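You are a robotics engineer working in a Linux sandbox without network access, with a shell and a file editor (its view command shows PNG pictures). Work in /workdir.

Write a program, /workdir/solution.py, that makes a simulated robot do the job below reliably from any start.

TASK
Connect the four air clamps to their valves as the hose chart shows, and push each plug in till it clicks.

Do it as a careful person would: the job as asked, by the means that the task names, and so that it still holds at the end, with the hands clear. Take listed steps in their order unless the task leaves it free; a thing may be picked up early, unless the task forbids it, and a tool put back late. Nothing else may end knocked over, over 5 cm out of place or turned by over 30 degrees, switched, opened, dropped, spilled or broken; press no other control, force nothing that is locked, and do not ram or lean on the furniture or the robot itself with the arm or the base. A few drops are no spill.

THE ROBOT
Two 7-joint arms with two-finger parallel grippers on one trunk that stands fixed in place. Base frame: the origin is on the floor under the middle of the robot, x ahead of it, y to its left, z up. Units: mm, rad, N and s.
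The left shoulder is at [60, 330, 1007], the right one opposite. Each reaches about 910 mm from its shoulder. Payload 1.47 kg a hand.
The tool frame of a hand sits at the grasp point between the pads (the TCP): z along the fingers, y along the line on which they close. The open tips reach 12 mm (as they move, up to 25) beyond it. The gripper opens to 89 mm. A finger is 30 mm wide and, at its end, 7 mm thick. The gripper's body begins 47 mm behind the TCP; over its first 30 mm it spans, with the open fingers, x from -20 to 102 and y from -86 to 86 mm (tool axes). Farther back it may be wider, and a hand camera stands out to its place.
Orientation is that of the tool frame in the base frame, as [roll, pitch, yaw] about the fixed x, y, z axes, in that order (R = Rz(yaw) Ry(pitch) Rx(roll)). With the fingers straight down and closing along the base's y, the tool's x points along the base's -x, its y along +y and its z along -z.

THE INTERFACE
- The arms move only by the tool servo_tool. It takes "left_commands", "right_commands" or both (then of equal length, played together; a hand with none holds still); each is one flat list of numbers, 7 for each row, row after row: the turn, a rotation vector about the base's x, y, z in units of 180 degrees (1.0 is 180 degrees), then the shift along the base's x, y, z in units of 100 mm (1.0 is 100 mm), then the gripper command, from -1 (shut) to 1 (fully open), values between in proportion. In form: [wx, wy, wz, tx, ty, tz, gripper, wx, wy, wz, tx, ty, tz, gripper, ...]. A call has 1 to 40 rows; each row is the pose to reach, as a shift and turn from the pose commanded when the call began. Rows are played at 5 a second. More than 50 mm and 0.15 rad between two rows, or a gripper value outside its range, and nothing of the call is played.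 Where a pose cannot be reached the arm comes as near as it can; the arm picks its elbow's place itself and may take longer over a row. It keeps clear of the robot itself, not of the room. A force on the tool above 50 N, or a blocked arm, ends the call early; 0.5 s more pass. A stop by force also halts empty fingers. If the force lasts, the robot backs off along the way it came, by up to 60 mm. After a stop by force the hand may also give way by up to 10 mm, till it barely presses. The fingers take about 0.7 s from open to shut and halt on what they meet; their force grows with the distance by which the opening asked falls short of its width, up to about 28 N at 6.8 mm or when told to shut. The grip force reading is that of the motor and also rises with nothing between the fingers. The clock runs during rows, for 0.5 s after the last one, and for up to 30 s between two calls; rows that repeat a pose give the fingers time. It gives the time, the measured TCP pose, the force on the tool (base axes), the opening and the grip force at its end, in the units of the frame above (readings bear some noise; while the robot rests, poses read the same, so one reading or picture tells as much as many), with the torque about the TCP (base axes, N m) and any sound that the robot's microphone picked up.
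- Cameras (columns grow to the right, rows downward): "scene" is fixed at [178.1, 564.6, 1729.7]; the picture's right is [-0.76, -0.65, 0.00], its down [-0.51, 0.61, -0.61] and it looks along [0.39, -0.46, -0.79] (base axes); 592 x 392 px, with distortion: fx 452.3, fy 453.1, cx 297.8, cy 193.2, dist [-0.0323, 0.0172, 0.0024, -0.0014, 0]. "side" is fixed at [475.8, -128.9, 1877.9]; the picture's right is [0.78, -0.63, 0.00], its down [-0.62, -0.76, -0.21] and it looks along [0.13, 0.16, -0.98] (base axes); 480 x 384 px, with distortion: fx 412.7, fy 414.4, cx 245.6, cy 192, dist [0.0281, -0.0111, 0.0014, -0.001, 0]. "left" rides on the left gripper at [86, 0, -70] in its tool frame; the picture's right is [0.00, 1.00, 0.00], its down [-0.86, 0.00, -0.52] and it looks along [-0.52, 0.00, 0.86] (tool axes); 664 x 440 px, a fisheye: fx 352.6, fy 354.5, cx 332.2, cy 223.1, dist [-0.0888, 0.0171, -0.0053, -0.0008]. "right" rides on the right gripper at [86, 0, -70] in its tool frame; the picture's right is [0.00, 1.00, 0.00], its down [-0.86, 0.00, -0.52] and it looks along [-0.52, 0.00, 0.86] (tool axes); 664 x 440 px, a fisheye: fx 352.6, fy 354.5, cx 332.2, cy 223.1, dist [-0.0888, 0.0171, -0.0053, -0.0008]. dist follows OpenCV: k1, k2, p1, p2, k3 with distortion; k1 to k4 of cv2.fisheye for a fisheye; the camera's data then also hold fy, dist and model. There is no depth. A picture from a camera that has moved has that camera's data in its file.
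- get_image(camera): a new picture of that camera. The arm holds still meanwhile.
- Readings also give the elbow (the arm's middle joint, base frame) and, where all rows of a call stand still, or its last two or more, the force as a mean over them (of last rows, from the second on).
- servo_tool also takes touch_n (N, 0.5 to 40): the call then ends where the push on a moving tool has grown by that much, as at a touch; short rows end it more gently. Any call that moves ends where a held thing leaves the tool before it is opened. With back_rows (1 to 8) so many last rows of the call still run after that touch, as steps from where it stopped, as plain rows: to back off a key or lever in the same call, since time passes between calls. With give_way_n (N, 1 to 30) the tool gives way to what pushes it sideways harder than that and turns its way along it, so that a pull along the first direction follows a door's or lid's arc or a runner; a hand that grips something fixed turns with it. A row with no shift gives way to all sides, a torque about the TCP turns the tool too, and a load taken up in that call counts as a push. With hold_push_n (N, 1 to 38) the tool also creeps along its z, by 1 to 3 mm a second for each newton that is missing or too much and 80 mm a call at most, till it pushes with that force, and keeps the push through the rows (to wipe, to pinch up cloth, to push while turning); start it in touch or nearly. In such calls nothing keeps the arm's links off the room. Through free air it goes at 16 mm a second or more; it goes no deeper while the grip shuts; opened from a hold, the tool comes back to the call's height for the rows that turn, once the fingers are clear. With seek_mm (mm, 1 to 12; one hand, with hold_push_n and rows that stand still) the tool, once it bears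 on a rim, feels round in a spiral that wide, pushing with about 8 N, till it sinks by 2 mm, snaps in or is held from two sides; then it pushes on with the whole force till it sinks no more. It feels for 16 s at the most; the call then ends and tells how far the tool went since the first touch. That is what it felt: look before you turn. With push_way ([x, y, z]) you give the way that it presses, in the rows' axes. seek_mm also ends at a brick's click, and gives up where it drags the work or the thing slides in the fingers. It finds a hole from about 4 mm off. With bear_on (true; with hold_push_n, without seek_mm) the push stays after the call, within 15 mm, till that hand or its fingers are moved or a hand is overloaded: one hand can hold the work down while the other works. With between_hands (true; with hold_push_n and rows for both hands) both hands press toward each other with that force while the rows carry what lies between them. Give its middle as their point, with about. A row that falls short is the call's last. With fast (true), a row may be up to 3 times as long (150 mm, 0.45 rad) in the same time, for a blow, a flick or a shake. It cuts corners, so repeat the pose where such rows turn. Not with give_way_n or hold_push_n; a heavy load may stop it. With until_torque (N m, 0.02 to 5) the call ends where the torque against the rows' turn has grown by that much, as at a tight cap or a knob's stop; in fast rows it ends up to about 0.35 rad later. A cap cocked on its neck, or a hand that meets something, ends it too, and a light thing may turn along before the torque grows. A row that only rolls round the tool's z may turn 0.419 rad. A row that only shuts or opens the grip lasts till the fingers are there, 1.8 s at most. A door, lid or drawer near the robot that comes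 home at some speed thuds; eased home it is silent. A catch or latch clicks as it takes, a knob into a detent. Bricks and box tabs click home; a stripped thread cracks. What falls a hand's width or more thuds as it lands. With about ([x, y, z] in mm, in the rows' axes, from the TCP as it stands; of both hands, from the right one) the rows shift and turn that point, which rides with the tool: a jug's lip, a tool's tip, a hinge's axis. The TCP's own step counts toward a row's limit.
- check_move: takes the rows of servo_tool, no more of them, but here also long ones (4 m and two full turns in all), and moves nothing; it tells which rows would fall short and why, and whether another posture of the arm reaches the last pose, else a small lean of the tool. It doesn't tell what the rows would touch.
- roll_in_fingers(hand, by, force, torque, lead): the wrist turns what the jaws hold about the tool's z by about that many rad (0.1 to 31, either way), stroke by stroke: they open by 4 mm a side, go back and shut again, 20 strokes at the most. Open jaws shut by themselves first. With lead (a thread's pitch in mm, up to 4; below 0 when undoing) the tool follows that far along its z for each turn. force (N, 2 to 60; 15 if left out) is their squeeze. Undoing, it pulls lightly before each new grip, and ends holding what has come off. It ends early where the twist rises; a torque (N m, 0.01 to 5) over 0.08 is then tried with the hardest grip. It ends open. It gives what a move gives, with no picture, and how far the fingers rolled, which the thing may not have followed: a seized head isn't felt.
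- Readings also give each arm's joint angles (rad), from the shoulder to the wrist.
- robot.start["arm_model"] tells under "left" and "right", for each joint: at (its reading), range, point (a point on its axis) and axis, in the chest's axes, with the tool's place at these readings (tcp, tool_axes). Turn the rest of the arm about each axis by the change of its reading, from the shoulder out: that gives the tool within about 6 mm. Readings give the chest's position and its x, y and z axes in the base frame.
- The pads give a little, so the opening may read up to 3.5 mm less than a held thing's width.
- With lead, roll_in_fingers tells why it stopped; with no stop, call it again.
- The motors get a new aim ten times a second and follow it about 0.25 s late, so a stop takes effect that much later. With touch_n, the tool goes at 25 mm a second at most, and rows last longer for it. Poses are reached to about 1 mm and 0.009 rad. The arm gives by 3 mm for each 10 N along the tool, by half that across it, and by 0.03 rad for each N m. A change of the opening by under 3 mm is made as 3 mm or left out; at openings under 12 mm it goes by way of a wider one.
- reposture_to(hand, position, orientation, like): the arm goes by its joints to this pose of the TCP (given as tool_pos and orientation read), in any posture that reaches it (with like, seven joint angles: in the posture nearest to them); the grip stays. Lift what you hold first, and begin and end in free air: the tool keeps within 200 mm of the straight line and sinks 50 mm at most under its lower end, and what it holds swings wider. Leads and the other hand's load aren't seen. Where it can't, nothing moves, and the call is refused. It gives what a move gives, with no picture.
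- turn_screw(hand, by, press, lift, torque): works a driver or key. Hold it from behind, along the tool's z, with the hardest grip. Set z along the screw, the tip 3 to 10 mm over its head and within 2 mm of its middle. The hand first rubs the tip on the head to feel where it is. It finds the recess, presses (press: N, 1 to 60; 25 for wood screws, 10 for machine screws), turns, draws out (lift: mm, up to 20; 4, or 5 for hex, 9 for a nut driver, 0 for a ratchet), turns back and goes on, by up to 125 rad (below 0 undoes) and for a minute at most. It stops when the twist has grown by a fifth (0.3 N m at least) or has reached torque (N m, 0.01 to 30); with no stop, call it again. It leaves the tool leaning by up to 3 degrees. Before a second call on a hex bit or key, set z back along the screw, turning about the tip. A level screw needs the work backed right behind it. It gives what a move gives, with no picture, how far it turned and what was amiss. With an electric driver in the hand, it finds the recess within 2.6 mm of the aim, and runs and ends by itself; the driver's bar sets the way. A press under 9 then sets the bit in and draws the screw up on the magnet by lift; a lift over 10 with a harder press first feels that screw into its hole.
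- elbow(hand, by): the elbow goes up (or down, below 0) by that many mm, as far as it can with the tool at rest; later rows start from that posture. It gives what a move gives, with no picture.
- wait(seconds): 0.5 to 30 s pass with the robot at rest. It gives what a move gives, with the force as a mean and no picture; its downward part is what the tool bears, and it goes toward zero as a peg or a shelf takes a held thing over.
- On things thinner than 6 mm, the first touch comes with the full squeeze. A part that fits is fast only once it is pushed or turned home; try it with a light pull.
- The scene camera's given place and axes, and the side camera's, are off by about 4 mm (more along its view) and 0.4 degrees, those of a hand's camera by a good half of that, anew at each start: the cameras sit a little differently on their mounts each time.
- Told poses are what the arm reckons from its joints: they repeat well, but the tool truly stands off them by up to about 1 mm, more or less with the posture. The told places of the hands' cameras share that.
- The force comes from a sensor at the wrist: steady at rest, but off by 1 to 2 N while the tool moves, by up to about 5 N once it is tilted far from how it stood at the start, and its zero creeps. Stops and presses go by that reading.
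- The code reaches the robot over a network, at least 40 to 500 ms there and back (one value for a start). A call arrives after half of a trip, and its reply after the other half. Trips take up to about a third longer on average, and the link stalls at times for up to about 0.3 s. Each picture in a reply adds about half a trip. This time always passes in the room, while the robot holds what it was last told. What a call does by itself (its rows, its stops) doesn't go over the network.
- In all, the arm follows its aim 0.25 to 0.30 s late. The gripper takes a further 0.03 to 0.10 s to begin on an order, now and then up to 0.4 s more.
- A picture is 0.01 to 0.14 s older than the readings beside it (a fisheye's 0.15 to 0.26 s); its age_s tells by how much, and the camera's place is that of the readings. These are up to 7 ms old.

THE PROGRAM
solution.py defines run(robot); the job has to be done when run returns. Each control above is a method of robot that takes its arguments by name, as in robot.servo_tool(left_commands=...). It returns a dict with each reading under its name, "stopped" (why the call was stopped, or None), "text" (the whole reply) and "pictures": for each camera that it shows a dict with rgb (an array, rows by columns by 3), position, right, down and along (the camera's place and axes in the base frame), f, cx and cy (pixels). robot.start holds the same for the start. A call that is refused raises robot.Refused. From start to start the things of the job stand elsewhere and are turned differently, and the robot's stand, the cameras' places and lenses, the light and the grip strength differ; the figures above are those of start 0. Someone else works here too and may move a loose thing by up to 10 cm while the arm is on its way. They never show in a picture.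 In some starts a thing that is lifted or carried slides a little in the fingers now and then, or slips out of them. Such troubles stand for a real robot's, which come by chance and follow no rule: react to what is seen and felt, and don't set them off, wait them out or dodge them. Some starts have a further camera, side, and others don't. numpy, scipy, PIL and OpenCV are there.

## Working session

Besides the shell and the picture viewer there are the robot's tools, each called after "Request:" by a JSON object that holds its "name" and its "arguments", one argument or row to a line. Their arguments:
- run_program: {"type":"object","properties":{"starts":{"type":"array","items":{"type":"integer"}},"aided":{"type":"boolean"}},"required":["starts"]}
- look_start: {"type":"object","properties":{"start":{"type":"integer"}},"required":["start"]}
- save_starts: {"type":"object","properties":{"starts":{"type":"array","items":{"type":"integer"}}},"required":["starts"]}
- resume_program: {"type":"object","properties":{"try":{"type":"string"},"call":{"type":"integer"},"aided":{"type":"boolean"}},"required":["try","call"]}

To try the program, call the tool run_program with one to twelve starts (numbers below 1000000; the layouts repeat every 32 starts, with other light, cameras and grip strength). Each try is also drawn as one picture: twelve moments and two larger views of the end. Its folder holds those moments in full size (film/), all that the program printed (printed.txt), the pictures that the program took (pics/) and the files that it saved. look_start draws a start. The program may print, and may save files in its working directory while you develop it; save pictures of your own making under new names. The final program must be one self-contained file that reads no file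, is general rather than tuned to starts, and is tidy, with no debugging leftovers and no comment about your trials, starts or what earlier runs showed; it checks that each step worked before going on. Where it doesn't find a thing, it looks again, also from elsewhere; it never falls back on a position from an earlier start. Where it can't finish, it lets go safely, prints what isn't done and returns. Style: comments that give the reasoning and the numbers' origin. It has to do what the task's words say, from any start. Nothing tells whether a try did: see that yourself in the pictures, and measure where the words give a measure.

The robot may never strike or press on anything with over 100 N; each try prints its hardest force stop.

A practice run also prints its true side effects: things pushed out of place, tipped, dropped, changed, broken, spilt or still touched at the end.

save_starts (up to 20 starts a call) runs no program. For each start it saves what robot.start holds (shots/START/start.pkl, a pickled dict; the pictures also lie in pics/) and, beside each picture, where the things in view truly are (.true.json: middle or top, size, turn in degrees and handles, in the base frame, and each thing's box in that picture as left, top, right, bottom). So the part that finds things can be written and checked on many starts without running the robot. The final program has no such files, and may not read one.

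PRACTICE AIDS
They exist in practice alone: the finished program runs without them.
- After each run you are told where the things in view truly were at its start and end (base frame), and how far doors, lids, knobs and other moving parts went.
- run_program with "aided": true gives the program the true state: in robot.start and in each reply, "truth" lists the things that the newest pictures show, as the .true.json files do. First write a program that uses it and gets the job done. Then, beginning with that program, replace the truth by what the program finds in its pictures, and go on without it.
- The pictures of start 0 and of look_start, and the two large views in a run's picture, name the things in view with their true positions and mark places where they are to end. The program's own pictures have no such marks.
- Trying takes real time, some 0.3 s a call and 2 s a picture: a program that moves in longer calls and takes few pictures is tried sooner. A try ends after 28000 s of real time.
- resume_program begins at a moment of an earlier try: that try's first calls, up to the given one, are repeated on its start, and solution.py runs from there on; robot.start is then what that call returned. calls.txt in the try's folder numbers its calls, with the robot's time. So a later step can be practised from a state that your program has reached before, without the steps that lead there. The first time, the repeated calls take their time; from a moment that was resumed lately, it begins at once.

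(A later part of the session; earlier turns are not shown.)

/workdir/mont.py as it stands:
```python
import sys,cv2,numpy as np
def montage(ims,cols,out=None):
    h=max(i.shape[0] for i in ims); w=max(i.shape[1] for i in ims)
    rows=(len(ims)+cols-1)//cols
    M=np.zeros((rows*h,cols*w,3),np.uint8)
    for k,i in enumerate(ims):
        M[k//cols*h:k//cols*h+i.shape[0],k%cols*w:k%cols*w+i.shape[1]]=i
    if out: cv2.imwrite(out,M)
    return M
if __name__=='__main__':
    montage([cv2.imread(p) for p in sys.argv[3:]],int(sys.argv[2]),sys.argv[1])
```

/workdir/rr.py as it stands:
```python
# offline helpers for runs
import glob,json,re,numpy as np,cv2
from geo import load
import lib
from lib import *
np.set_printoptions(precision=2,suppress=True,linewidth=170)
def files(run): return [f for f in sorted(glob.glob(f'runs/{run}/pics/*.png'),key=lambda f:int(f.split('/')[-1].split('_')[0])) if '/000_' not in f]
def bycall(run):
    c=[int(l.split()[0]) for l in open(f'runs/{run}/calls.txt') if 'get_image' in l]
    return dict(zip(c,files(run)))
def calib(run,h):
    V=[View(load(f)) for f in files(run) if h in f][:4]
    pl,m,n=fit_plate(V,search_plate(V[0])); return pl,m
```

```bash
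cd /workdir; cat > lg.sh <<'E'
#!/bin/bash
# short log
grep -v "^ *[0-9.]* #[0-9]*     \(servo\|repos\|wait\)" runs/$1/log.txt | grep -v " > survey\|< survey\|< hoses" | cut -c1-${2:-170}
E
chmod +x lg.sh; ./lg.sh 013_start4 | grep -v plugs; python3 - <<'E'
import glob,cv2
from mont import montage
fs=sorted(glob.glob('runs/013_start4/pics/*_left.png'))[2:]
print(len(fs))
ims=[cv2.imread(f)[20:330,110:560] for f in fs]
ims=[cv2.resize(i,None,fx=.85,fy=.85,interpolation=cv2.INTER_AREA) for i in ims]
montage(ims[:16],4,'v/a.png')
E
```

```text
   0.0 #0 > find_plate r
  22.5 #15 < find_plate  = (. . . .) cpu 0.6
  31.9 #18 > connect r ((C4b V2b) (C4y V2y))
  42.4 #24 < choose r . ((C4b V2b) (C4y V2y)) = ((C4y V2y) y(587,-275,107|0.85) y(623,-265,106|0.74) (y(765,-315,87|0.69) y(728,-312,88|0.64))) cpu 1.2
  42.4 #24 < landing r . (C4y V2y) (y(587,-275,107|0.85) y(623,-265,106|0.74)) = -1.40 cpu 0.1
  42.4 #24 > bring r . y(587,-275,107|0.85) EC4y
  42.4 #24 > pick r G[y(587,-275,107|0.85) 30] 1.18
  57.8 #32 < pick  = (G[y(587,-274,106|0.76) 30] 1.21) cpu 0.1
  57.8 #32 > insert r G[y(587,-274,106|0.76) 30] 1.21 EC4y
  74.6 #42 > seat r G[y(587,-274,106|0.76) 30] [ 625.6 -158.8  794. ] 3.05
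  86.5 #50 < seat  = [-0.1  0.   0. ] cpu 0.0
  86.5 #50 > push r G[y(587,-274,106|0.76) 30] [ 625.6 -158.8  794. ] [-0.1  0.   0. ]
 101.7 #60 < push  = False cpu 0.0
 101.7 #60 > regrip r G[y(587,-274,106|0.76) 30] [ 625.6 -158.8  794. ]
 106.8 #63 < regrip  = [0.1 0.1 0.2] cpu 0.0
 106.8 #63 > push r G[y(587,-274,106|0.76) 30] [ 625.6 -158.8  794. ] [0.1 0.1 0.2]
 114.5 #68 < push  = True cpu 0.0
 118.3 #70 < bring  = True cpu 0.2
 130.3 #78 < free_end . (y(765,-315,87|0.69) y(699,-424,-98|0.68) y(728,-312,86|0.64) y(653,-189,14|0.26)) y(623,-265,106|0.74) (y(765,-315,87|0.69) y(728,-312,88|0.64)) 
 130.3 #78 > bring r . y(699,-424,-98|0.68) EV2y
 130.3 #78 < staging_spots r . y(699,-424,-98|0.68) EV2y = (y(549,-281,60|0.00) y(589,-361,0|0.00) y(569,-321,90|0.00) y(589,-281,90|0.00)) cpu 0.2
 130.3 #78 < plan_tow r . y(699,-424,-98|0.68) EV2y = (([ 698.9 -383.3  769.9] R) (([ 698.9 -383.3  861.9] R) ([ 678.3 -362.9  862.3] R) ([ 657.3 -341.5  862.7] R) ([ 635
 130.3 #78 > tow r ([ 698.9 -383.3  769.9] R) (([ 698.9 -383.3  861.9] R) ([ 678.3 -362.9  862.3] R) ([ 657.3 -341.5  862.7] R) ([ 635.5 -319.6  863.1] R) ([ 612.7 -297.5
 157.0 #86 < bring  = False cpu 0.3
 169.6 #94 < free_end . (y(766,-315,86|0.65) y(728,-312,88|0.64) y(548,-286,-28|0.63) y(491,-171,-128|0.26)) y(623,-265,106|0.74) (y(765,-315,87|0.69) y(728,-312,88|0.64)
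 169.6 #94 > bring r . y(548,-286,-28|0.63) EV2y
 169.6 #94 > pick r G[y(548,-286,-28|0.63) 30] 3.55
 188.8 #102 < pick  = (G[y(549,-286,-27|0.77) 30] 3.53) cpu 0.1
 188.8 #102 > insert r G[y(549,-286,-27|0.77) 30] 3.53 EV2y
 207.4 #112 > seat r G[y(549,-286,-27|0.77) 30] [712.5   1.2 794. ] 3.05
 220.8 #121 < seat  = [-0.1 -0.4  0.2] cpu 0.0
 220.8 #121 > push r G[y(549,-286,-27|0.77) 30] [712.5   1.2 794. ] [-0.1 -0.4  0.2]
 228.8 #126 < push  = True cpu 0.0
 232.7 #128 < bring  = True cpu 0.2
 232.7 #128 < connect  = (C4y V2y) cpu 5.2
 232.7 #129 > connect r ((C4b V2b))
 253.3 #139 < choose r . ((C4b V2b)) = ((C4b V2b) b(818,-155,75|0.71) b(781,-146,74|0.69) (b(835,-281,88|0.93) b(798,-279,88|0.74))) cpu 0.6
 253.3 #139 < landing r . (C4b V2b) (b(818,-155,75|0.71) b(781,-146,74|0.69)) = -1.40 cpu 0.4
 253.3 #139 > bring r . b(818,-155,75|0.71) EC4b
 253.3 #139 < staging_spots r . b(818,-155,75|0.71) EC4b = (b(649,-281,60|0.00) b(609,-281,60|0.00) b(569,-281,60|0.00) b(649,-321,60|0.00)) cpu 0.1
 253.3 #139 < plan_tow r . b(818,-155,75|0.71) EC4b = (([ 813.7 -181.1  769.9] R) (([ 813.7 -181.1  846.9] R) ([ 788.8 -193.3  847.3] R) ([ 763.9 -205.5  847.7] R) ([ 739
 253.3 #139 > tow r ([ 813.7 -181.1  769.9] R) (([ 813.7 -181.1  846.9] R) ([ 788.8 -193.3  847.3] R) ([ 763.9 -205.5  847.7] R) ([ 739.  -217.7  848.1] R) ([ 714.1 -229.
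 274.0 #147 < bring  = False cpu 0.2
 285.8 #155 < choose r . ((C4b V2b)) = ((C4b V2b) b(628,-276,115|0.82) b(747,-205,83|0.67) (b(835,-281,89|0.87) b(796,-279,92|0.75))) cpu 0.9
 285.8 #155 < landing r . (C4b V2b) (b(628,-276,115|0.82) b(747,-205,83|0.67)) = -1.40 cpu 0.5
 285.8 #155 > bring r . b(628,-276,115|0.82) EC4b
 285.8 #155 > pick r G[b(628,-276,115|0.82) 30] 1.05
 301.6 #163 < pick  = (G[b(628,-276,115|0.77) 30] 1.05) cpu 0.1
 301.6 #163 > insert r G[b(628,-276,115|0.77) 30] 1.05 EC4b
 318.1 #173 > seat r G[b(628,-276,115|0.77) 30] [ 625.6 -122.8  794. ] 3.05
 330.1 #181 < seat  = [ 0.  -0.4 -0.2] cpu 0.0
 330.1 #181 > push r G[b(628,-276,115|0.77) 30] [ 625.6 -122.8  794. ] [ 0.  -0.4 -0.2]
 347.9 #193 < push  = False cpu 0.0
 347.9 #193 > regrip r G[b(628,-276,115|0.77) 30] [ 625.6 -122.8  794. ]
 353.1 #196 < regrip  = [-0.5 -0.2  0.2] cpu 0.0
 353.1 #196 > push r G[b(628,-276,115|0.77) 30] [ 625.6 -122.8  794. ] [-0.5 -0.2  0.2]
 367.9 #206 < push  = True cpu 0.0
 371.8 #208 < bring  = True cpu 0.3
 383.4 #216 < free_end . (b(835,-281,88|0.85) b(697,-285,-89|0.76) b(796,-279,92|0.71)) b(747,-205,83|0.67) (b(835,-281,89|0.87) b(796,-279,92|0.75)) = b(697,-285,-89|0.7
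 383.4 #216 > bring r . b(697,-285,-89|0.76) EV2b
 383.4 #216 < staging_spots r . b(697,-285,-89|0.76) EV2b = (b(629,-281,60|0.00) b(589,-281,60|0.00) b(549,-281,60|0.00) b(609,-321,60|0.00)) cpu 0.7
 383.4 #216 < plan_tow r . b(697,-285,-89|0.76) EV2b = (([ 695.9 -258.2  769.9] R) (([ 695.9 -258.2  846.9] R) ([ 689.2 -258.7  847.3] R) ([ 682.1 -258.3  847.7] R) ([ 67
 383.4 #216 > tow r ([ 695.9 -258.2  769.9] R) (([ 695.9 -258.2  846.9] R) ([ 689.2 -258.7  847.3] R) ([ 682.1 -258.3  847.7] R) ([ 674.1 -257.2  848.1] R) ([ 665.2 -255.
 411.4 #224 < bring  = False cpu 0.8
 423.6 #232 < free_end . (b(656,-253,-49|0.88) b(835,-281,88|0.85) b(796,-279,92|0.71)) b(747,-205,83|0.67) (b(835,-281,89|0.87) b(796,-279,92|0.75)) = b(656,-253,-49|0.8
 423.6 #232 > bring r . b(656,-253,-49|0.88) EV2b
 423.6 #232 < staging_spots r . b(656,-253,-49|0.88) EV2b = (b(769,-221,30|0.00) b(549,-281,60|0.00) b(589,-321,60|0.00) b(589,-281,90|0.00)) cpu 0.6
 423.6 #232 < plan_tow r . b(656,-253,-49|0.88) EV2b = (([ 633.5 -229.9  766.2] R) (([ 633.5 -229.9  843.2] R) ([ 621.5 -234.8  843.6] R) ([ 609.5 -239.7  844.1] R) ([ 59
 423.6 #232 > tow r ([ 633.5 -229.9  766.2] R) (([ 633.5 -229.9  843.2] R) ([ 621.5 -234.8  843.6] R) ([ 609.5 -239.7  844.1] R) ([ 597.5 -244.5  844.5] R) ([ 585.5 -249.
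 447.7 #240 < bring  = False cpu 0.8
 460.1 #248 < free_end . (b(835,-281,88|0.85) b(555,-306,155|0.76) b(796,-279,91|0.72)) b(747,-205,83|0.67) (b(835,-281,89|0.87) b(796,-279,92|0.75)) = b(555,-306,155|0.7
 460.1 #248 > bring r . b(555,-306,155|0.76) EV2b
 460.1 #248 < staging_spots r . b(555,-306,155|0.76) EV2b = (b(669,-301,60|0.00) b(769,-221,30|0.00) b(729,-241,30|0.00) b(689,-261,60|0.00)) cpu 0.2
 460.1 #248 < plan_tow r . b(555,-306,155|0.76) EV2b = (([ 578.6 -316.9  769.9] R) (([ 578.6 -316.9  846.9] R) ([ 595.9 -309.   847.3] R) ([ 613.5 -301.4  847.7] R) ([ 63
 460.1 #248 > tow r ([ 578.6 -316.9  769.9] R) (([ 578.6 -316.9  846.9] R) ([ 595.9 -309.   847.3] R) ([ 613.5 -301.4  847.7] R) ([ 631.2 -294.1  848.1] R) ([ 648.9 -287.
 479.5 #256 < bring  = False cpu 0.3
 491.4 #264 < free_end . (b(676,-244,-33|0.86) b(835,-281,87|0.84) b(796,-279,91|0.72)) b(747,-205,83|0.67) (b(835,-281,89|0.87) b(796,-279,92|0.75)) = b(676,-244,-33|0.8
 491.4 #264 > bring r . b(676,-244,-33|0.86) EV2b
 491.4 #264 < staging_spots r . b(676,-244,-33|0.86) EV2b = (b(569,-281,60|0.00) b(769,-221,30|0.00) b(609,-321,60|0.00) b(649,-321,30|0.00)) cpu 1.3
 491.4 #264 < plan_tow r . b(676,-244,-33|0.86) EV2b = (([ 649.  -226.1  766.2] R) (([ 649.  -226.1  843.2] R) ([ 637.7 -231.6  843.6] R) ([ 626.5 -237.1  844.1] R) ([ 61
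 491.4 #264 > tow r ([ 649.  -226.1  766.2] R) (([ 649.  -226.1  843.2] R) ([ 637.7 -231.6  843.6] R) ([ 626.5 -237.1  844.1] R) ([ 615.3 -242.6  844.5] R) ([ 604.  -248.
 515.3 #272 < bring  = False cpu 1.4
 527.7 #280 < free_end . (b(835,-281,89|0.86) b(563,-280,121|0.77) b(796,-279,91|0.72)) b(747,-205,83|0.67) (b(835,-281,89|0.87) b(796,-279,92|0.75)) = b(563,-280,121|0.7
 527.7 #280 > bring r . b(563,-280,121|0.77) EV2b
 527.7 #280 > pick r G[b(563,-280,121|0.77) 30] 0.94
 542.3 #288 < pick  = (G[b(564,-279,120|0.78) 30] 0.96) cpu 0.1
 542.3 #288 > insert r G[b(564,-279,120|0.78) 30] 0.96 EV2b
 557.6 #298 > seat r G[b(564,-279,120|0.78) 30] [712.5  37.2 794. ] 3.05
 571.2 #307 < seat  = [-0.2 -0.2  0.1] cpu 0.0
 571.2 #307 > push r G[b(564,-279,120|0.78) 30] [712.5  37.2 794. ] [-0.2 -0.2  0.1]
 589.6 #319 < push  = False cpu 0.0
 589.6 #319 > regrip r G[b(564,-279,120|0.78) 30] [712.5  37.2 794. ]
 594.9 #322 < regrip  = [-0.3 -0.3  0.1] cpu 0.0
 594.9 #322 > push r G[b(564,-279,120|0.78) 30] [712.5  37.2 794. ] [-0.3 -0.3  0.1]
 611.3 #333 < push  = True cpu 0.0
 615.3 #335 < bring  = True cpu 0.3
 615.3 #335 < connect  = (C4b V2b) cpu 9.9
 615.3 #336 > park r
15
```

View /workdir/v/a.png

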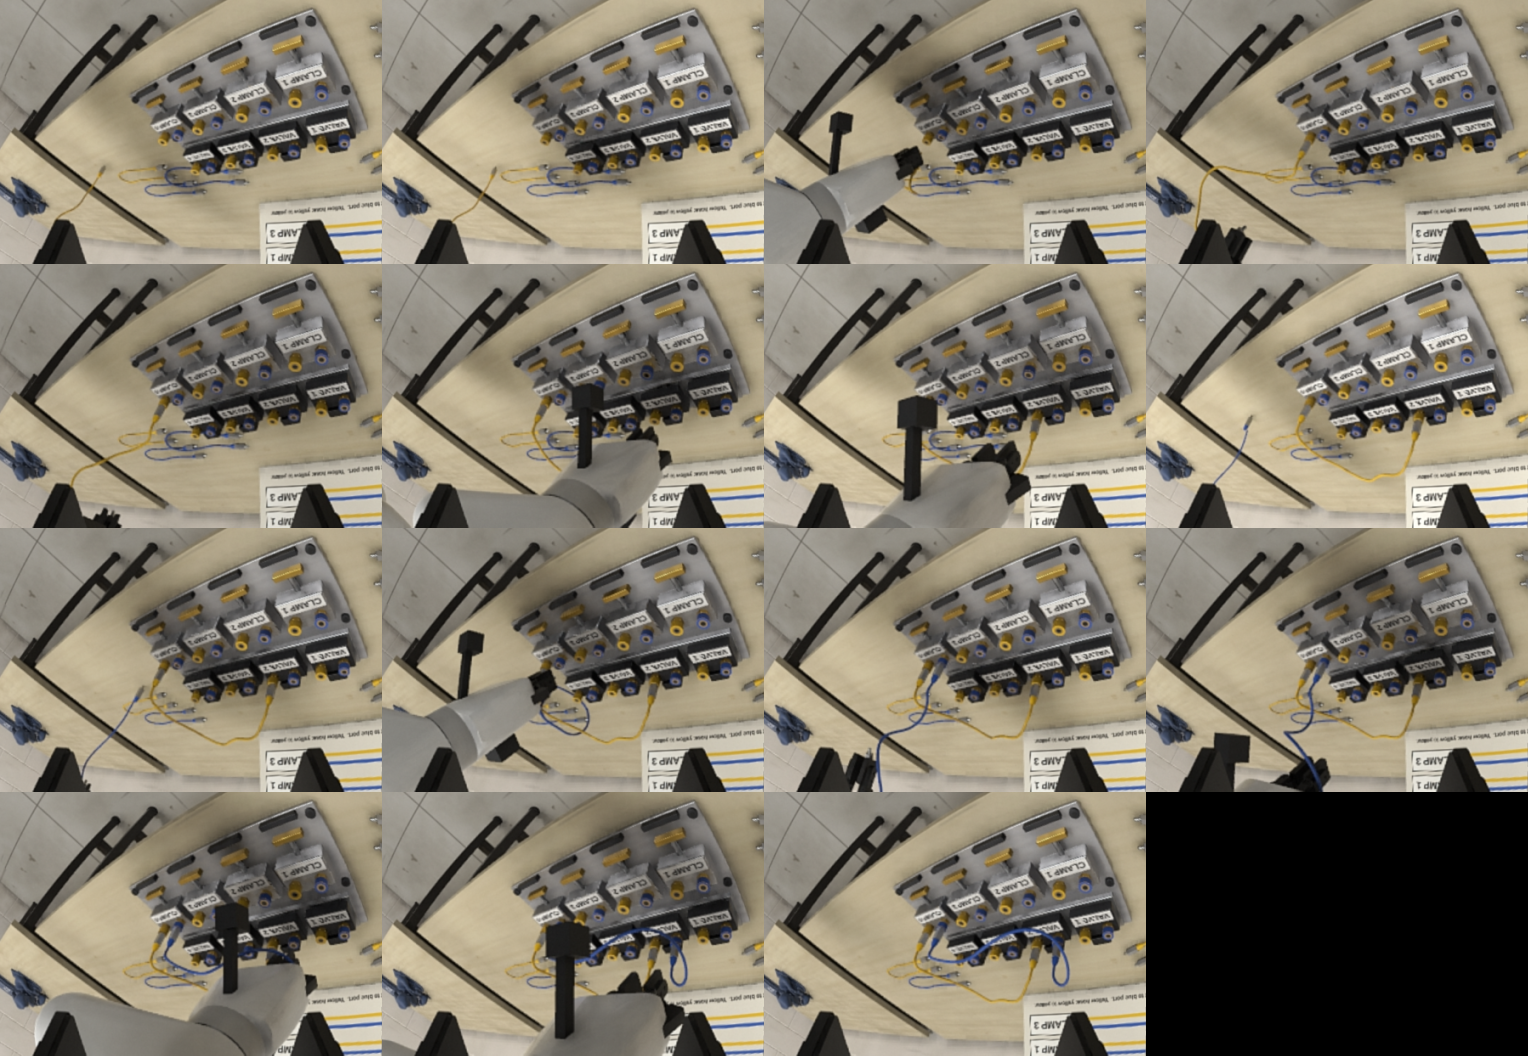

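```bash
cd /workdir; f() { awk -v a=$2 -v b=$3 '{n=substr($2,2)+0; if(n>=a&&n<=b)print}' runs/$1/log.txt | sed 's/ q \[[^]]*\]//' | cut -c1-110; }; f 013_start4 43 70; f 013_start4 182 208; f 013_start4 122 128
```

```text
  76.6 #43     servo 1 [ 605.5 -156.7  834. ] F [ 0.3 -0.5  0.3] w 12.8   
  78.2 #44     servo 3 [ 604.7 -157.4  830.6] F [-0.1  0.   0. ] w 12.8   
  79.5 #45     servo 1 [ 604.4 -157.3  828.5] F [-0.1 -0.2  0.4] w 12.8   
  80.8 #46     servo 1 [ 604.8 -157.   828.3] F [1.2 0.2 1.6] w 13.1   
  82.2 #47     servo 2 [ 604.9 -157.   827. ] F [ 2.  -0.2  4.8] w 13.1   
  83.7 #48     servo 2 [ 604.8 -157.   826. ] F [ 2.1 -0.8  7.1] w 12.8   
  85.1 #49     servo 2 [ 604.9 -156.8  824.8] F [ 0.8 -0.4 10.6] w 12.8   
  86.5 #50     servo 2 [ 604.8 -156.7  824.3] F [ 1.6 -0.3 13.4] w 12.8   
  86.5 #50 < seat  = [-0.1  0.   0. ] cpu 0.0
  86.5 #50 > push r G[y(587,-274,106|0.76) 30] [ 625.6 -158.8  794. ] [-0.1  0.   0. ]
  88.0 #51     servo 2 [ 604.7 -156.7  823.8] F [ 2.  -0.5 16.9] w 12.8   
  89.4 #52     servo 2 [ 604.6 -156.7  822.2] F [ 0.9 -0.8 18.4] w 12.8   
  90.8 #53     servo 2 [ 603.8 -156.6  819.4] F [ 0.4  0.  18.1] w 12.8   
  92.3 #54     servo 2 [ 603.4 -156.5  817.1] F [ 0.9  0.1 18.4] w 12.8   
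  93.8 #55     servo 2 [ 603.2 -156.3  815.1] F [ 1.3  0.5 18.6] w 12.8   
  95.3 #56     servo 2 [ 603.  -156.4  813.6] F [ 3.2  0.6 19.3] w 12.8   
  96.8 #57     servo 2 [ 603.1 -156.2  812.2] F [ 2.7  1.  20.4] w 12.8   
  99.2 #58     servo 7 [ 603.  -156.3  812.3] F [3.8 2.5 0.2] w 12.8   
 100.5 #59     servo 1 [ 603.  -156.3  812.3] F [3.7 2.3 0.6] w 12.8   
 101.7 #60     servo 1 [ 603.1 -156.3  812.3] F [ 1.3  1.8 -0.1] w 12.8   
 101.7 #60 < push  = False cpu 0.0
 101.7 #60 > regrip r G[y(587,-274,106|0.76) 30] [ 625.6 -158.8  794. ]
 103.4 #61     servo 2 [ 603.  -158.2  812.6] F [ 0.  -0.2  0.2] w 18.9   
 105.2 #62     servo 4 [ 611.  -157.3  826.9] F [0.1 0.1 0.2] w 18.9   
 106.8 #63     servo 2 [ 610.9 -157.3  826.8] F [0.1 0.1 0.4] w 13.1   
 106.8 #63 < regrip  = [0.1 0.1 0.2] cpu 0.0
 106.8 #63 > push r G[y(587,-274,106|0.76) 30] [ 625.6 -158.8  794. ] [0.1 0.1 0.2]
 108.3 #64     servo 2 [ 611.  -157.1  826.7] F [ 0.5 -0.3  4.9] w 12.8   
 109.8 #65     servo 2 [ 610.9 -156.9  826.7] F [-1.  -0.9 10.5] w 12.8   
 111.4 #66     servo 2 [ 611.1 -156.8  824.5] F [ 0.1 -0.7 12.3] w 12.8  snap 
 113.2 #67     servo 4 [ 610.9 -156.9  824.3] F [2.9 0.2 0.4] w 12.8   
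 114.5 #68     servo 1 [ 611.  -156.9  824.4] F [1.5 1.4 0.4] w 12.8   
 114.5 #68 < push  = True cpu 0.0
 116.1 #69     servo 2 [ 610.8 -157.9  824.2] F [ 0.1 -0.2  0. ] w 21.8   
 118.3 #70     servo 6 [ 560.5 -153.2  914.4] F [-0.4 -0.2  0.5] w 21.8   
 118.3 #70 < bring  = True cpu 0.2
 118.3 #70 > survey r
 331.6 #182     servo 2 [ 605.  -120.7  824.2] F [ 0.2 -0.4 16.9] w 12.8   
 333.1 #183     servo 2 [ 604.6 -120.3  823.4] F [ 0.6 -0.8 18.6] w 12.8   
 334.5 #184     servo 2 [ 603.8 -120.3  820.6] F [ 0.1  0.  18.4] w 12.8   
 336.0 #185     servo 2 [ 603.6 -120.3  817.3] F [ 0.7  0.7 18.6] w 12.8   
 337.5 #186     servo 2 [ 603.2 -120.1  815.9] F [ 2.2  1.8 18.2] w 12.8   
 339.0 #187     servo 2 [ 602.9 -120.3  814.1] F [ 3.4  0.7 18.5] w 12.8   
 340.4 #188     servo 2 [ 603.1 -120.2  812.5] F [ 3.2  0.6 19.3] w 12.8   
 342.9 #189     servo 7 [ 603.3 -120.1  812.7] F [2.2 2.2 1.8] w 12.8   
 344.2 #190     servo 1 [ 603.3 -120.2  812.7] F [ 2.8  1.6 -0.6] w 12.8   
 345.5 #191     servo 1 [ 603.2 -120.2  812.7] F [2.5 1.4 0.3] w 12.8   
 346.7 #192     servo 1 [ 603.3 -120.2  812.8] F [ 3.3  1.8 -1. ] w 12.8   
 347.9 #193     servo 1 [ 603.2 -120.2  812.7] F [2.2 1.7 0.4] w 12.8   
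 347.9 #193 < push  = False cpu 0.0
 347.9 #193 > regrip r G[b(628,-276,115|0.77) 30] [ 625.6 -122.8  794. ]
 349.6 #194     servo 2 [ 603.6 -121.   813.1] F [-0.1 -0.3  0.1] w 18.9   
 351.5 #195     servo 4 [ 610.7 -121.2  826.6] F [-0.5 -0.2  0.2] w 18.9   
 353.1 #196     servo 2 [ 610.7 -121.1  826.5] F [0.1 0.  0.3] w 13.1   
 353.1 #196 < regrip  = [-0.5 -0.2  0.2] cpu 0.0
 353.1 #196 > push r G[b(628,-276,115|0.77) 30] [ 625.6 -122.8  794. ] [-0.5 -0.2  0.2]
 354.6 #197     servo 2 [ 610.9 -120.9  826.5] F [-0.1 -0.5  5.7] w 12.8   
 356.1 #198     servo 2 [ 610.7 -120.9  826.4] F [-0.6 -0.8 10.3] w 12.8   
 357.6 #199     servo 2 [ 610.8 -120.7  826.4] F [-2.4 -0.8 15.5] w 12.8   
 359.1 #200     servo 2 [ 611.1 -120.4  826. ] F [-2.5 -1.5 20.6] w 12.8   
 360.6 #201     servo 2 [ 610.9 -120.8  822.2] F [ 1.4 -0.3 17.3] w 12.8  snap 
 362.8 #202     servo 6 [ 610.9 -120.8  822.2] F [3.8 1.7 0.3] w 12.8   
 364.1 #203     servo 1 [ 611.  -120.7  822.3] F [1.5 1.2 2.1] w 12.8   
 365.3 #204     servo 1 [ 611.  -120.9  822.3] F [3.2 2.1 0. ] w 12.8   
 366.6 #205     servo 1 [ 611.  -120.9  822.3] F [ 3.3  2.1 -0.1] w 12.8   
 367.9 #206     servo 1 [ 611.  -120.8  822.3] F [1.2 0.5 1.1] w 12.8   
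 367.9 #206 < push  = True cpu 0.0
 369.6 #207     servo 2 [ 611.  -120.8  822.3] F [ 0.1 -0.3  0. ] w 21.8   
 371.8 #208     servo 6 [ 561.4 -116.9  911.9] F [-0.2 -0.5  0.2] w 21.8   
 371.8 #208 < bring  = True cpu 0.3
 371.8 #208 > survey r
 222.3 #122     servo 2 [692.7   3.2 822.7] F [ 0.8 -0.1 17.8] w 11.2   
 223.8 #123     servo 2 [692.6   3.3 822.2] F [ 2.1 -0.9 18.5] w 11.2   
 225.3 #124     servo 2 [692.8   3.  817.8] F [ 4.2  2.2 17. ] w 11.2  snap 
 227.5 #125     servo 6 [693.1   3.  818. ] F [3.9 2.8 1.5] w 11.2   
 228.8 #126     servo 1 [693.1   2.9 818. ] F [0.6 1.1 1.4] w 11.2   
 228.8 #126 < push  = True cpu 0.0
 230.4 #127     servo 2 [693.1   2.9 818. ] F [-0.2 -0.2  0.3] w 22.4   
 232.7 #128     servo 6 [642.5   7.  907.9] F [-0.1 -0.3  0.2] w 22.4   
 232.7 #128 < bring  = True cpu 0.2
 232.7 #128 < connect  = (C4y V2y) cpu 5.2
```

```bash
cd /workdir; ./lg.sh 013_start0 130| grep -v "plugs\|push\|staging" | head -32;  ./lg.sh 013_start1 130| grep -v "plugs\|staging\|> push\|> pick\|> insert"
```

```text
   0.0 #0 > find_plate r
  19.3 #14 < find_plate  = (. . . .) cpu 0.6
  23.4 #17 > connect r ((C4b V2b) (C4y V2y))
  31.2 #23 < choose r . ((C4b V2b) (C4y V2y)) = ((C4y V2y) y(533,-163,90|0.95) y(571,-164,90|0.97) (y(832,-93,101|0.74) y(795,-100
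  31.2 #23 < landing r . (C4y V2y) (y(533,-163,90|0.95) y(571,-164,90|0.97)) = -0.98 cpu 0.1
  31.2 #23 > bring r . y(533,-163,90|0.95) EC4y
  31.2 #23 > pick r G[y(533,-163,90|0.95) 40] 1.48
  44.2 #31 < pick  = (G[y(533,-163,89|0.74) 40] 1.50) cpu 0.1
  44.2 #31 > insert r G[y(533,-163,89|0.74) 40] 1.50 EC4y
  57.5 #41 > seat r G[y(533,-163,89|0.74) 40] [624.2 -58.  793.5] 3.05
  67.2 #50 < seat  = [-1.4 -0.5 -1.3] cpu 0.0
  78.0 #59 < bring  = True cpu 0.5
  87.8 #67 < free_end . (y(831,-93,101|0.75) y(795,-100,101|0.70) y(789,-244,-48|0.66) y(652,-88,12|0.29)) y(571,-164,90|0.97) (y(
  87.8 #67 > bring r . y(789,-244,-48|0.66) EV2y
  87.8 #67 < plan_tow r . y(789,-244,-48|0.66) EV2y = (([ 771.8 -223.3  769.3] R) (([ 771.8 -223.3  846.3] R) ([ 741.9 -221.9  846
  87.8 #67 > tow r ([ 771.8 -223.3  769.3] R) (([ 771.8 -223.3  846.3] R) ([ 741.9 -221.9  846.8] R) ([ 711.4 -220.2  847.2] R) ([
 109.4 #75 < bring  = False cpu 0.4
 119.0 #83 < free_end . (y(832,-93,101|0.77) y(795,-100,102|0.67) y(560,-246,-20|0.51) y(601,-90,33|0.29)) y(571,-164,90|0.97) (y(
 119.0 #83 > bring r . y(560,-246,-20|0.51) EV2y
 119.0 #83 > pick r G[y(560,-246,-20|0.51) 30] 3.41
 135.3 #91 < pick  = (G[y(566,-246,-25|0.52) 30] 3.49) cpu 0.1
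 135.3 #91 > insert r G[y(566,-246,-25|0.52) 30] 3.49 EV2y
 149.4 #101 > seat r G[y(566,-246,-25|0.52) 30] [711.5 101.8 793.5] 3.05
 257.6 #199 ! seat the port's hole was not found
 257.6 #199 ! insert the port's hole was not found
 257.6 #199 ! bring the port's hole was not found
 257.6 #199 > recover r the port's hole was not found
 269.7 #208 < free_end . (y(832,-93,101|0.72) y(795,-100,101|0.70) y(775,47,-61|0.54) y(743,-67,122|0.39)) y(571,-164,90|0.97) (y(
 269.7 #208 > bring r . y(775,47,-61|0.54) EV2y
 269.7 #208 < plan_tow r . y(775,47,-61|0.54) EV2y = None cpu 0.3
 269.7 #208 ! bring the plug is out of reach
 269.7 #208 > recover r the plug is out of reach
   0.0 #0 > find_plate r
  16.9 #15 < find_plate  = (. . . .) cpu 0.9
  24.6 #18 > connect r ((C4b V2b) (C4y V2y))
  32.6 #24 < choose r . ((C4b V2b) (C4y V2y)) = ((C4y V2y) y(574,-339,102|0.77) y(611,-333,100|0.71) (y(760,-338,88|0.66))) cpu 1.
  32.6 #24 < landing r . (C4y V2y) (y(574,-339,102|0.77) y(611,-333,100|0.71)) = -1.68 cpu 0.1
  32.6 #24 > bring r . y(574,-339,102|0.77) EC4y
  44.0 #32 < pick  = (G[y(575,-338,101|0.76) 30] 1.30) cpu 0.1
  57.5 #42 > seat r G[y(575,-338,101|0.76) 30] [ 626.  -207.6  793.5] 3.05
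  66.1 #50 < seat  = [-0.6  0.2 -0.1] cpu 0.0
  77.4 #61 < push  = False cpu 0.0
  77.4 #61 > regrip r G[y(575,-338,101|0.76) 30] [ 626.  -207.6  793.5]
  81.3 #64 < regrip  = [-0.4  0.3  0.1] cpu 0.0
  88.1 #70 < push  = True cpu 0.0
  91.1 #72 < bring  = True cpu 0.2
 100.1 #80 < free_end . (y(659,-417,-104|0.76) y(760,-338,88|0.64) y(739,-243,104|0.34)) y(611,-333,100|0.71) (y(760,-338,88|0.66)
 100.1 #80 > bring r . y(659,-417,-104|0.76) EV2y
 120.0 #90 < pick  = (G[y(660,-418,-104|0.73) 30] 4.87) cpu 0.1
 135.1 #100 > seat r G[y(660,-418,-104|0.73) 30] [712.2 -47.2 793.5] 3.05
 144.4 #108 < seat  = [-0.6  0.5 -0.3] cpu 0.0
 154.8 #117 < push  = True cpu 0.0
 158.6 #119 < bring  = True cpu 0.2
 158.6 #119 < connect  = (C4y V2y) cpu 2.4
 158.6 #120 > connect r ((C4b V2b))
 168.6 #128 < choose r . ((C4b V2b)) = ((C4b V2b) b(840,-326,94|0.78) b(803,-331,99|0.74) (b(767,-250,84|0.72) b(805,-254,83|0.68)
 168.6 #128 < landing r . (C4b V2b) (b(840,-326,94|0.78) b(803,-331,99|0.74)) = -1.68 cpu 0.5
 168.6 #128 > bring r . b(840,-326,94|0.78) EC4b
 168.6 #128 < plan_tow r . b(840,-326,94|0.78) EC4b = (([ 837.8 -350.7  768.6] R) (([ 837.8 -350.7  845.6] R) ([ 802.4 -341.7  846
 168.6 #128 > tow r ([ 837.8 -350.7  768.6] R) (([ 837.8 -350.7  845.6] R) ([ 802.4 -341.7  846.1] R) ([ 767.  -333.   846.5] R) (
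 192.8 #138 < bring  = False cpu 0.2
 205.5 #146 < choose r . ((C4b V2b)) = ((C4b V2b) b(581,-337,125|0.77) b(783,-317,59|0.86) (b(805,-254,83|0.69) b(767,-251,85|0.66
 205.5 #146 < landing r . (C4b V2b) (b(581,-337,125|0.77) b(783,-317,59|0.86)) = -1.68 cpu 0.5
 205.5 #146 > bring r . b(581,-337,125|0.77) EC4b
 217.3 #154 < pick  = (G[b(582,-335,124|0.73) 30] 0.89) cpu 0.1
 230.3 #164 > seat r G[b(582,-335,124|0.73) 30] [ 625.8 -171.6  793.5] 3.05
 239.6 #173 < seat  = [-0.7  0.2 -0.4] cpu 0.0
 251.0 #184 < push  = False cpu 0.0
 251.0 #184 > regrip r G[b(582,-335,124|0.73) 30] [ 625.8 -171.6  793.5]
 255.1 #187 < regrip  = [-0.7  0.2 -0.3] cpu 0.0
 265.6 #197 < push  = True cpu 0.0
 268.6 #199 < bring  = True cpu 0.2
 277.6 #207 < free_end . (b(650,-323,-119|0.85) b(767,-251,84|0.70) b(805,-254,82|0.69)) b(783,-317,59|0.86) (b(805,-254,83|0.69) 
 277.6 #207 > bring r . b(650,-323,-119|0.85) EV2b
 277.6 #207 < plan_tow r . b(650,-323,-119|0.85) EV2b = (([ 661.6 -299.8  769.3] R) (([ 661.6 -299.8  846.3] R) ([ 653.9 -302.6  8
 277.6 #207 > tow r ([ 661.6 -299.8  769.3] R) (([ 661.6 -299.8  846.3] R) ([ 653.9 -302.6  846.7] R) ([ 646.2 -303.9  847.1] R) (
 301.6 #215 < bring  = False cpu 2.1
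 310.9 #223 < free_end . (b(561,-341,165|0.86) b(805,-254,82|0.68) b(767,-251,85|0.67)) b(783,-317,59|0.86) (b(805,-254,83|0.69) b
 310.9 #223 > bring r . b(561,-341,165|0.86) EV2b
 310.9 #223 < plan_tow r . b(561,-341,165|0.86) EV2b = (([ 596.4 -352.2  769.3] R) (([ 596.4 -352.2  846.3] R) ([ 604.1 -353.3  84
 310.9 #223 > tow r ([ 596.4 -352.2  769.3] R) (([ 596.4 -352.2  846.3] R) ([ 604.1 -353.3  846.7] R) ([ 611.4 -354.1  847.1] R) (
 334.4 #231 < bring  = False cpu 4.7
 346.8 #239 < free_end . (b(613,-366,155|0.85) b(805,-254,84|0.71) b(767,-251,83|0.64)) b(783,-317,59|0.86) (b(805,-254,83|0.69) b
 346.8 #239 > bring r . b(613,-366,155|0.85) EV2b
 346.8 #239 < plan_tow r . b(613,-366,155|0.85) EV2b = (([ 635.5 -379.2  769.3] R) (([ 635.5 -379.2  846.3] R) ([ 623.2 -365.6  84
 346.8 #239 > tow r ([ 635.5 -379.2  769.3] R) (([ 635.5 -379.2  846.3] R) ([ 623.2 -365.6  846.7] R) ([ 611.2 -352.3  847.1] R) (
 368.0 #247 < bring  = False cpu 3.0
 377.7 #255 < free_end . (b(544,-327,114|0.78) b(767,-251,83|0.72) b(805,-254,84|0.70)) b(783,-317,59|0.86) (b(805,-254,83|0.69) b
 377.7 #255 > bring r . b(544,-327,114|0.78) EV2b
 388.4 #263 < pick  = (G[b(545,-326,114|0.99) 30] 1.07) cpu 0.1
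 399.7 #273 > seat r G[b(545,-326,114|0.99) 30] [712.  -11.2 793.5] 3.05
 409.9 #283 < seat  = [-1.   0.1 -0.3] cpu 0.0
 417.6 #290 < push  = True cpu 0.0
 420.8 #292 < bring  = True cpu 0.2
 420.8 #292 < connect  = (C4b V2b) cpu 16.0
 420.8 #293 > park r
```

```bash
cd /workdir; f() { awk -v a=$2 -v b=$3 '{n=substr($2,2)+0; if(n>=a&&n<=b)print}' runs/$1/log.txt | sed 's/ q \[[^]]*\]//' | cut -c1-90; }; f 013_start0 88 125 | grep servo; ls runs/013_start0/*.jpg; python3 - <<'E'
import glob,cv2
from mont import montage
from rr import *
B=bycall('013_start0'); print({k:v[-14:] for k,v in B.items() if 85<k<103})
ims=[cv2.imread(f) for f in ('runs/013_start0/m_0083.jpg','runs/013_start4/m_0078.jpg')]
ims=[cv2.resize(i,None,fx=.8,fy=.8,interpolation=cv2.INTER_AREA) for i in ims]
A=np.hstack(ims)
ks=[k for k in B if 85<k<103 and 'right' in B[k]]
C=np.hstack([cv2.resize(cv2.imread(B[k])[180:420,225:440],None,fx=2,fy=2,interpolation=cv2.INTER_CUBIC) for k in ks])
montage([A,C],1,'v/a.png')
E
```

```text
 130.7 #88     servo 3 [ 564.3 -245.5  773.2] F [-2.  -1.6 -1.7] w 25.7   
 133.1 #89     servo 8 [ 563.8 -245.8  765.1] F [-2.  -0.9 -1.1] w 25.7 stopped in row 8 (
 134.0 #90     servo 1 [ 563.7 -244.2  766.2] F [-2.1 -1.3 -1.5] w 25.7   
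 135.3 #91     servo 2 [ 563.7 -244.5  766.1] F [-2.1 -1.2 -1.2] w 12.7   
 141.9 #94     servo 16 [ 614.8 -122.7  996.7] F [ 0.2  0.2 -0.5] w 12.7   
 144.9 #96     servo 9 [ 612.2  -40.9 1017.5] F [-0.9 -0.2 -0.5] w 12.7   
 148.0 #98     servo 11 [690.3 103.7 849.5] F [-1.2 -0.5 -1.2] w 12.7   
 150.7 #102     servo 1 [690.9 103.4 833.4] F [-1.5  0.3 -1.6] w 12.7   
 152.0 #103     servo 3 [690.7 103.7 830.5] F [-1.3 -0.4 -1.3] w 12.7   
 153.0 #104     servo 1 [690.6 103.7 828.4] F [-1.2 -0.2 -1.1] w 12.7   
 153.9 #105     servo 1 [690.7 103.9 826. ] F [-1.2 -0.4 -1.1] w 12.7   
 154.8 #106     servo 1 [690.7 103.8 824. ] F [-1.  -0.3 -1. ] w 12.7   
 155.7 #107     servo 1 [690.8 103.8 821.7] F [-1.1 -0.4 -1. ] w 12.7   
 156.6 #108     servo 1 [690.7 103.9 821. ] F [-1.1 -0.3 -1. ] w 12.7   
 157.5 #109     servo 1 [690.3 103.8 819.8] F [-2.  -1.6  1.5] w 12.7   
 158.6 #110     servo 2 [690.5 103.6 818.8] F [-2.4 -1.8  4.1] w 12.7   
 159.8 #111     servo 2 [690.4 103.4 818. ] F [-0.2  0.8  5.7] w 12.7   
 160.9 #112     servo 2 [690.4 103.6 817.7] F [-1.3 -0.2  9.1] w 12.7   
 162.0 #113     servo 2 [690.4 103.5 817.7] F [-0.3  0.9 11.3] w 12.7   
 163.7 #114     servo 5 [690.6 103.5 817.8] F [-1.5 -0.9  1.6] w 12.7   
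 164.6 #115     servo 1 [690.6 103.5 818.5] F [-0.6 -0.4 -0.4] w 12.7   
 166.8 #116     servo 3 [691.3 103.6 834.4] F [-1.2 -0.2 -1. ] w 12.7   
 168.5 #117     servo 1 [686.8 104.8 832.6] F [-1.4 -0.4 -1.4] w 12.7   
 169.8 #118     servo 3 [686.5 102.9 831.1] F [-1.  -0.3 -1.1] w 12.7   
 170.7 #119     servo 1 [686.6 103.  828.8] F [-1.2 -0.5 -1.1] w 12.7   
 171.6 #120     servo 1 [686.5 103.2 826.7] F [-1.3 -0.4 -1.1] w 12.7   
 172.5 #121     servo 1 [686.3 103.  824.7] F [-1.1 -0.4 -1. ] w 12.7   
 173.5 #122     servo 1 [686.5 103.2 822.5] F [-1.1 -0.3 -1.2] w 12.7   
 174.4 #123     servo 1 [686.5 103.1 821.2] F [-1.1 -0.4 -1.3] w 12.7   
 175.3 #124     servo 1 [686.5 103.2 820.4] F [-1.5 -0.5  0.9] w 12.7   
 176.4 #125     servo 2 [686.5 103.3 820.3] F [-0.6 -0.1  4.2] w 12.7   
runs/013_start0/c_0027.jpg
runs/013_start0/c_0087.jpg
runs/013_start0/m_0023.jpg
runs/013_start0/m_0067.jpg
runs/013_start0/m_0083.jpg
runs/013_start0/m_0208.jpg
runs/013_start0/m_0216.jpg
runs/013_start0/m_0224.jpg
runs/013_start0/m_0232.jpg
{87: '/106_right.png', 93: '/113_right.png', 95: 's/116_left.png', 97: 's/118_left.png', 99: 's/120_left.png', 101: '/123_right.png'}
```

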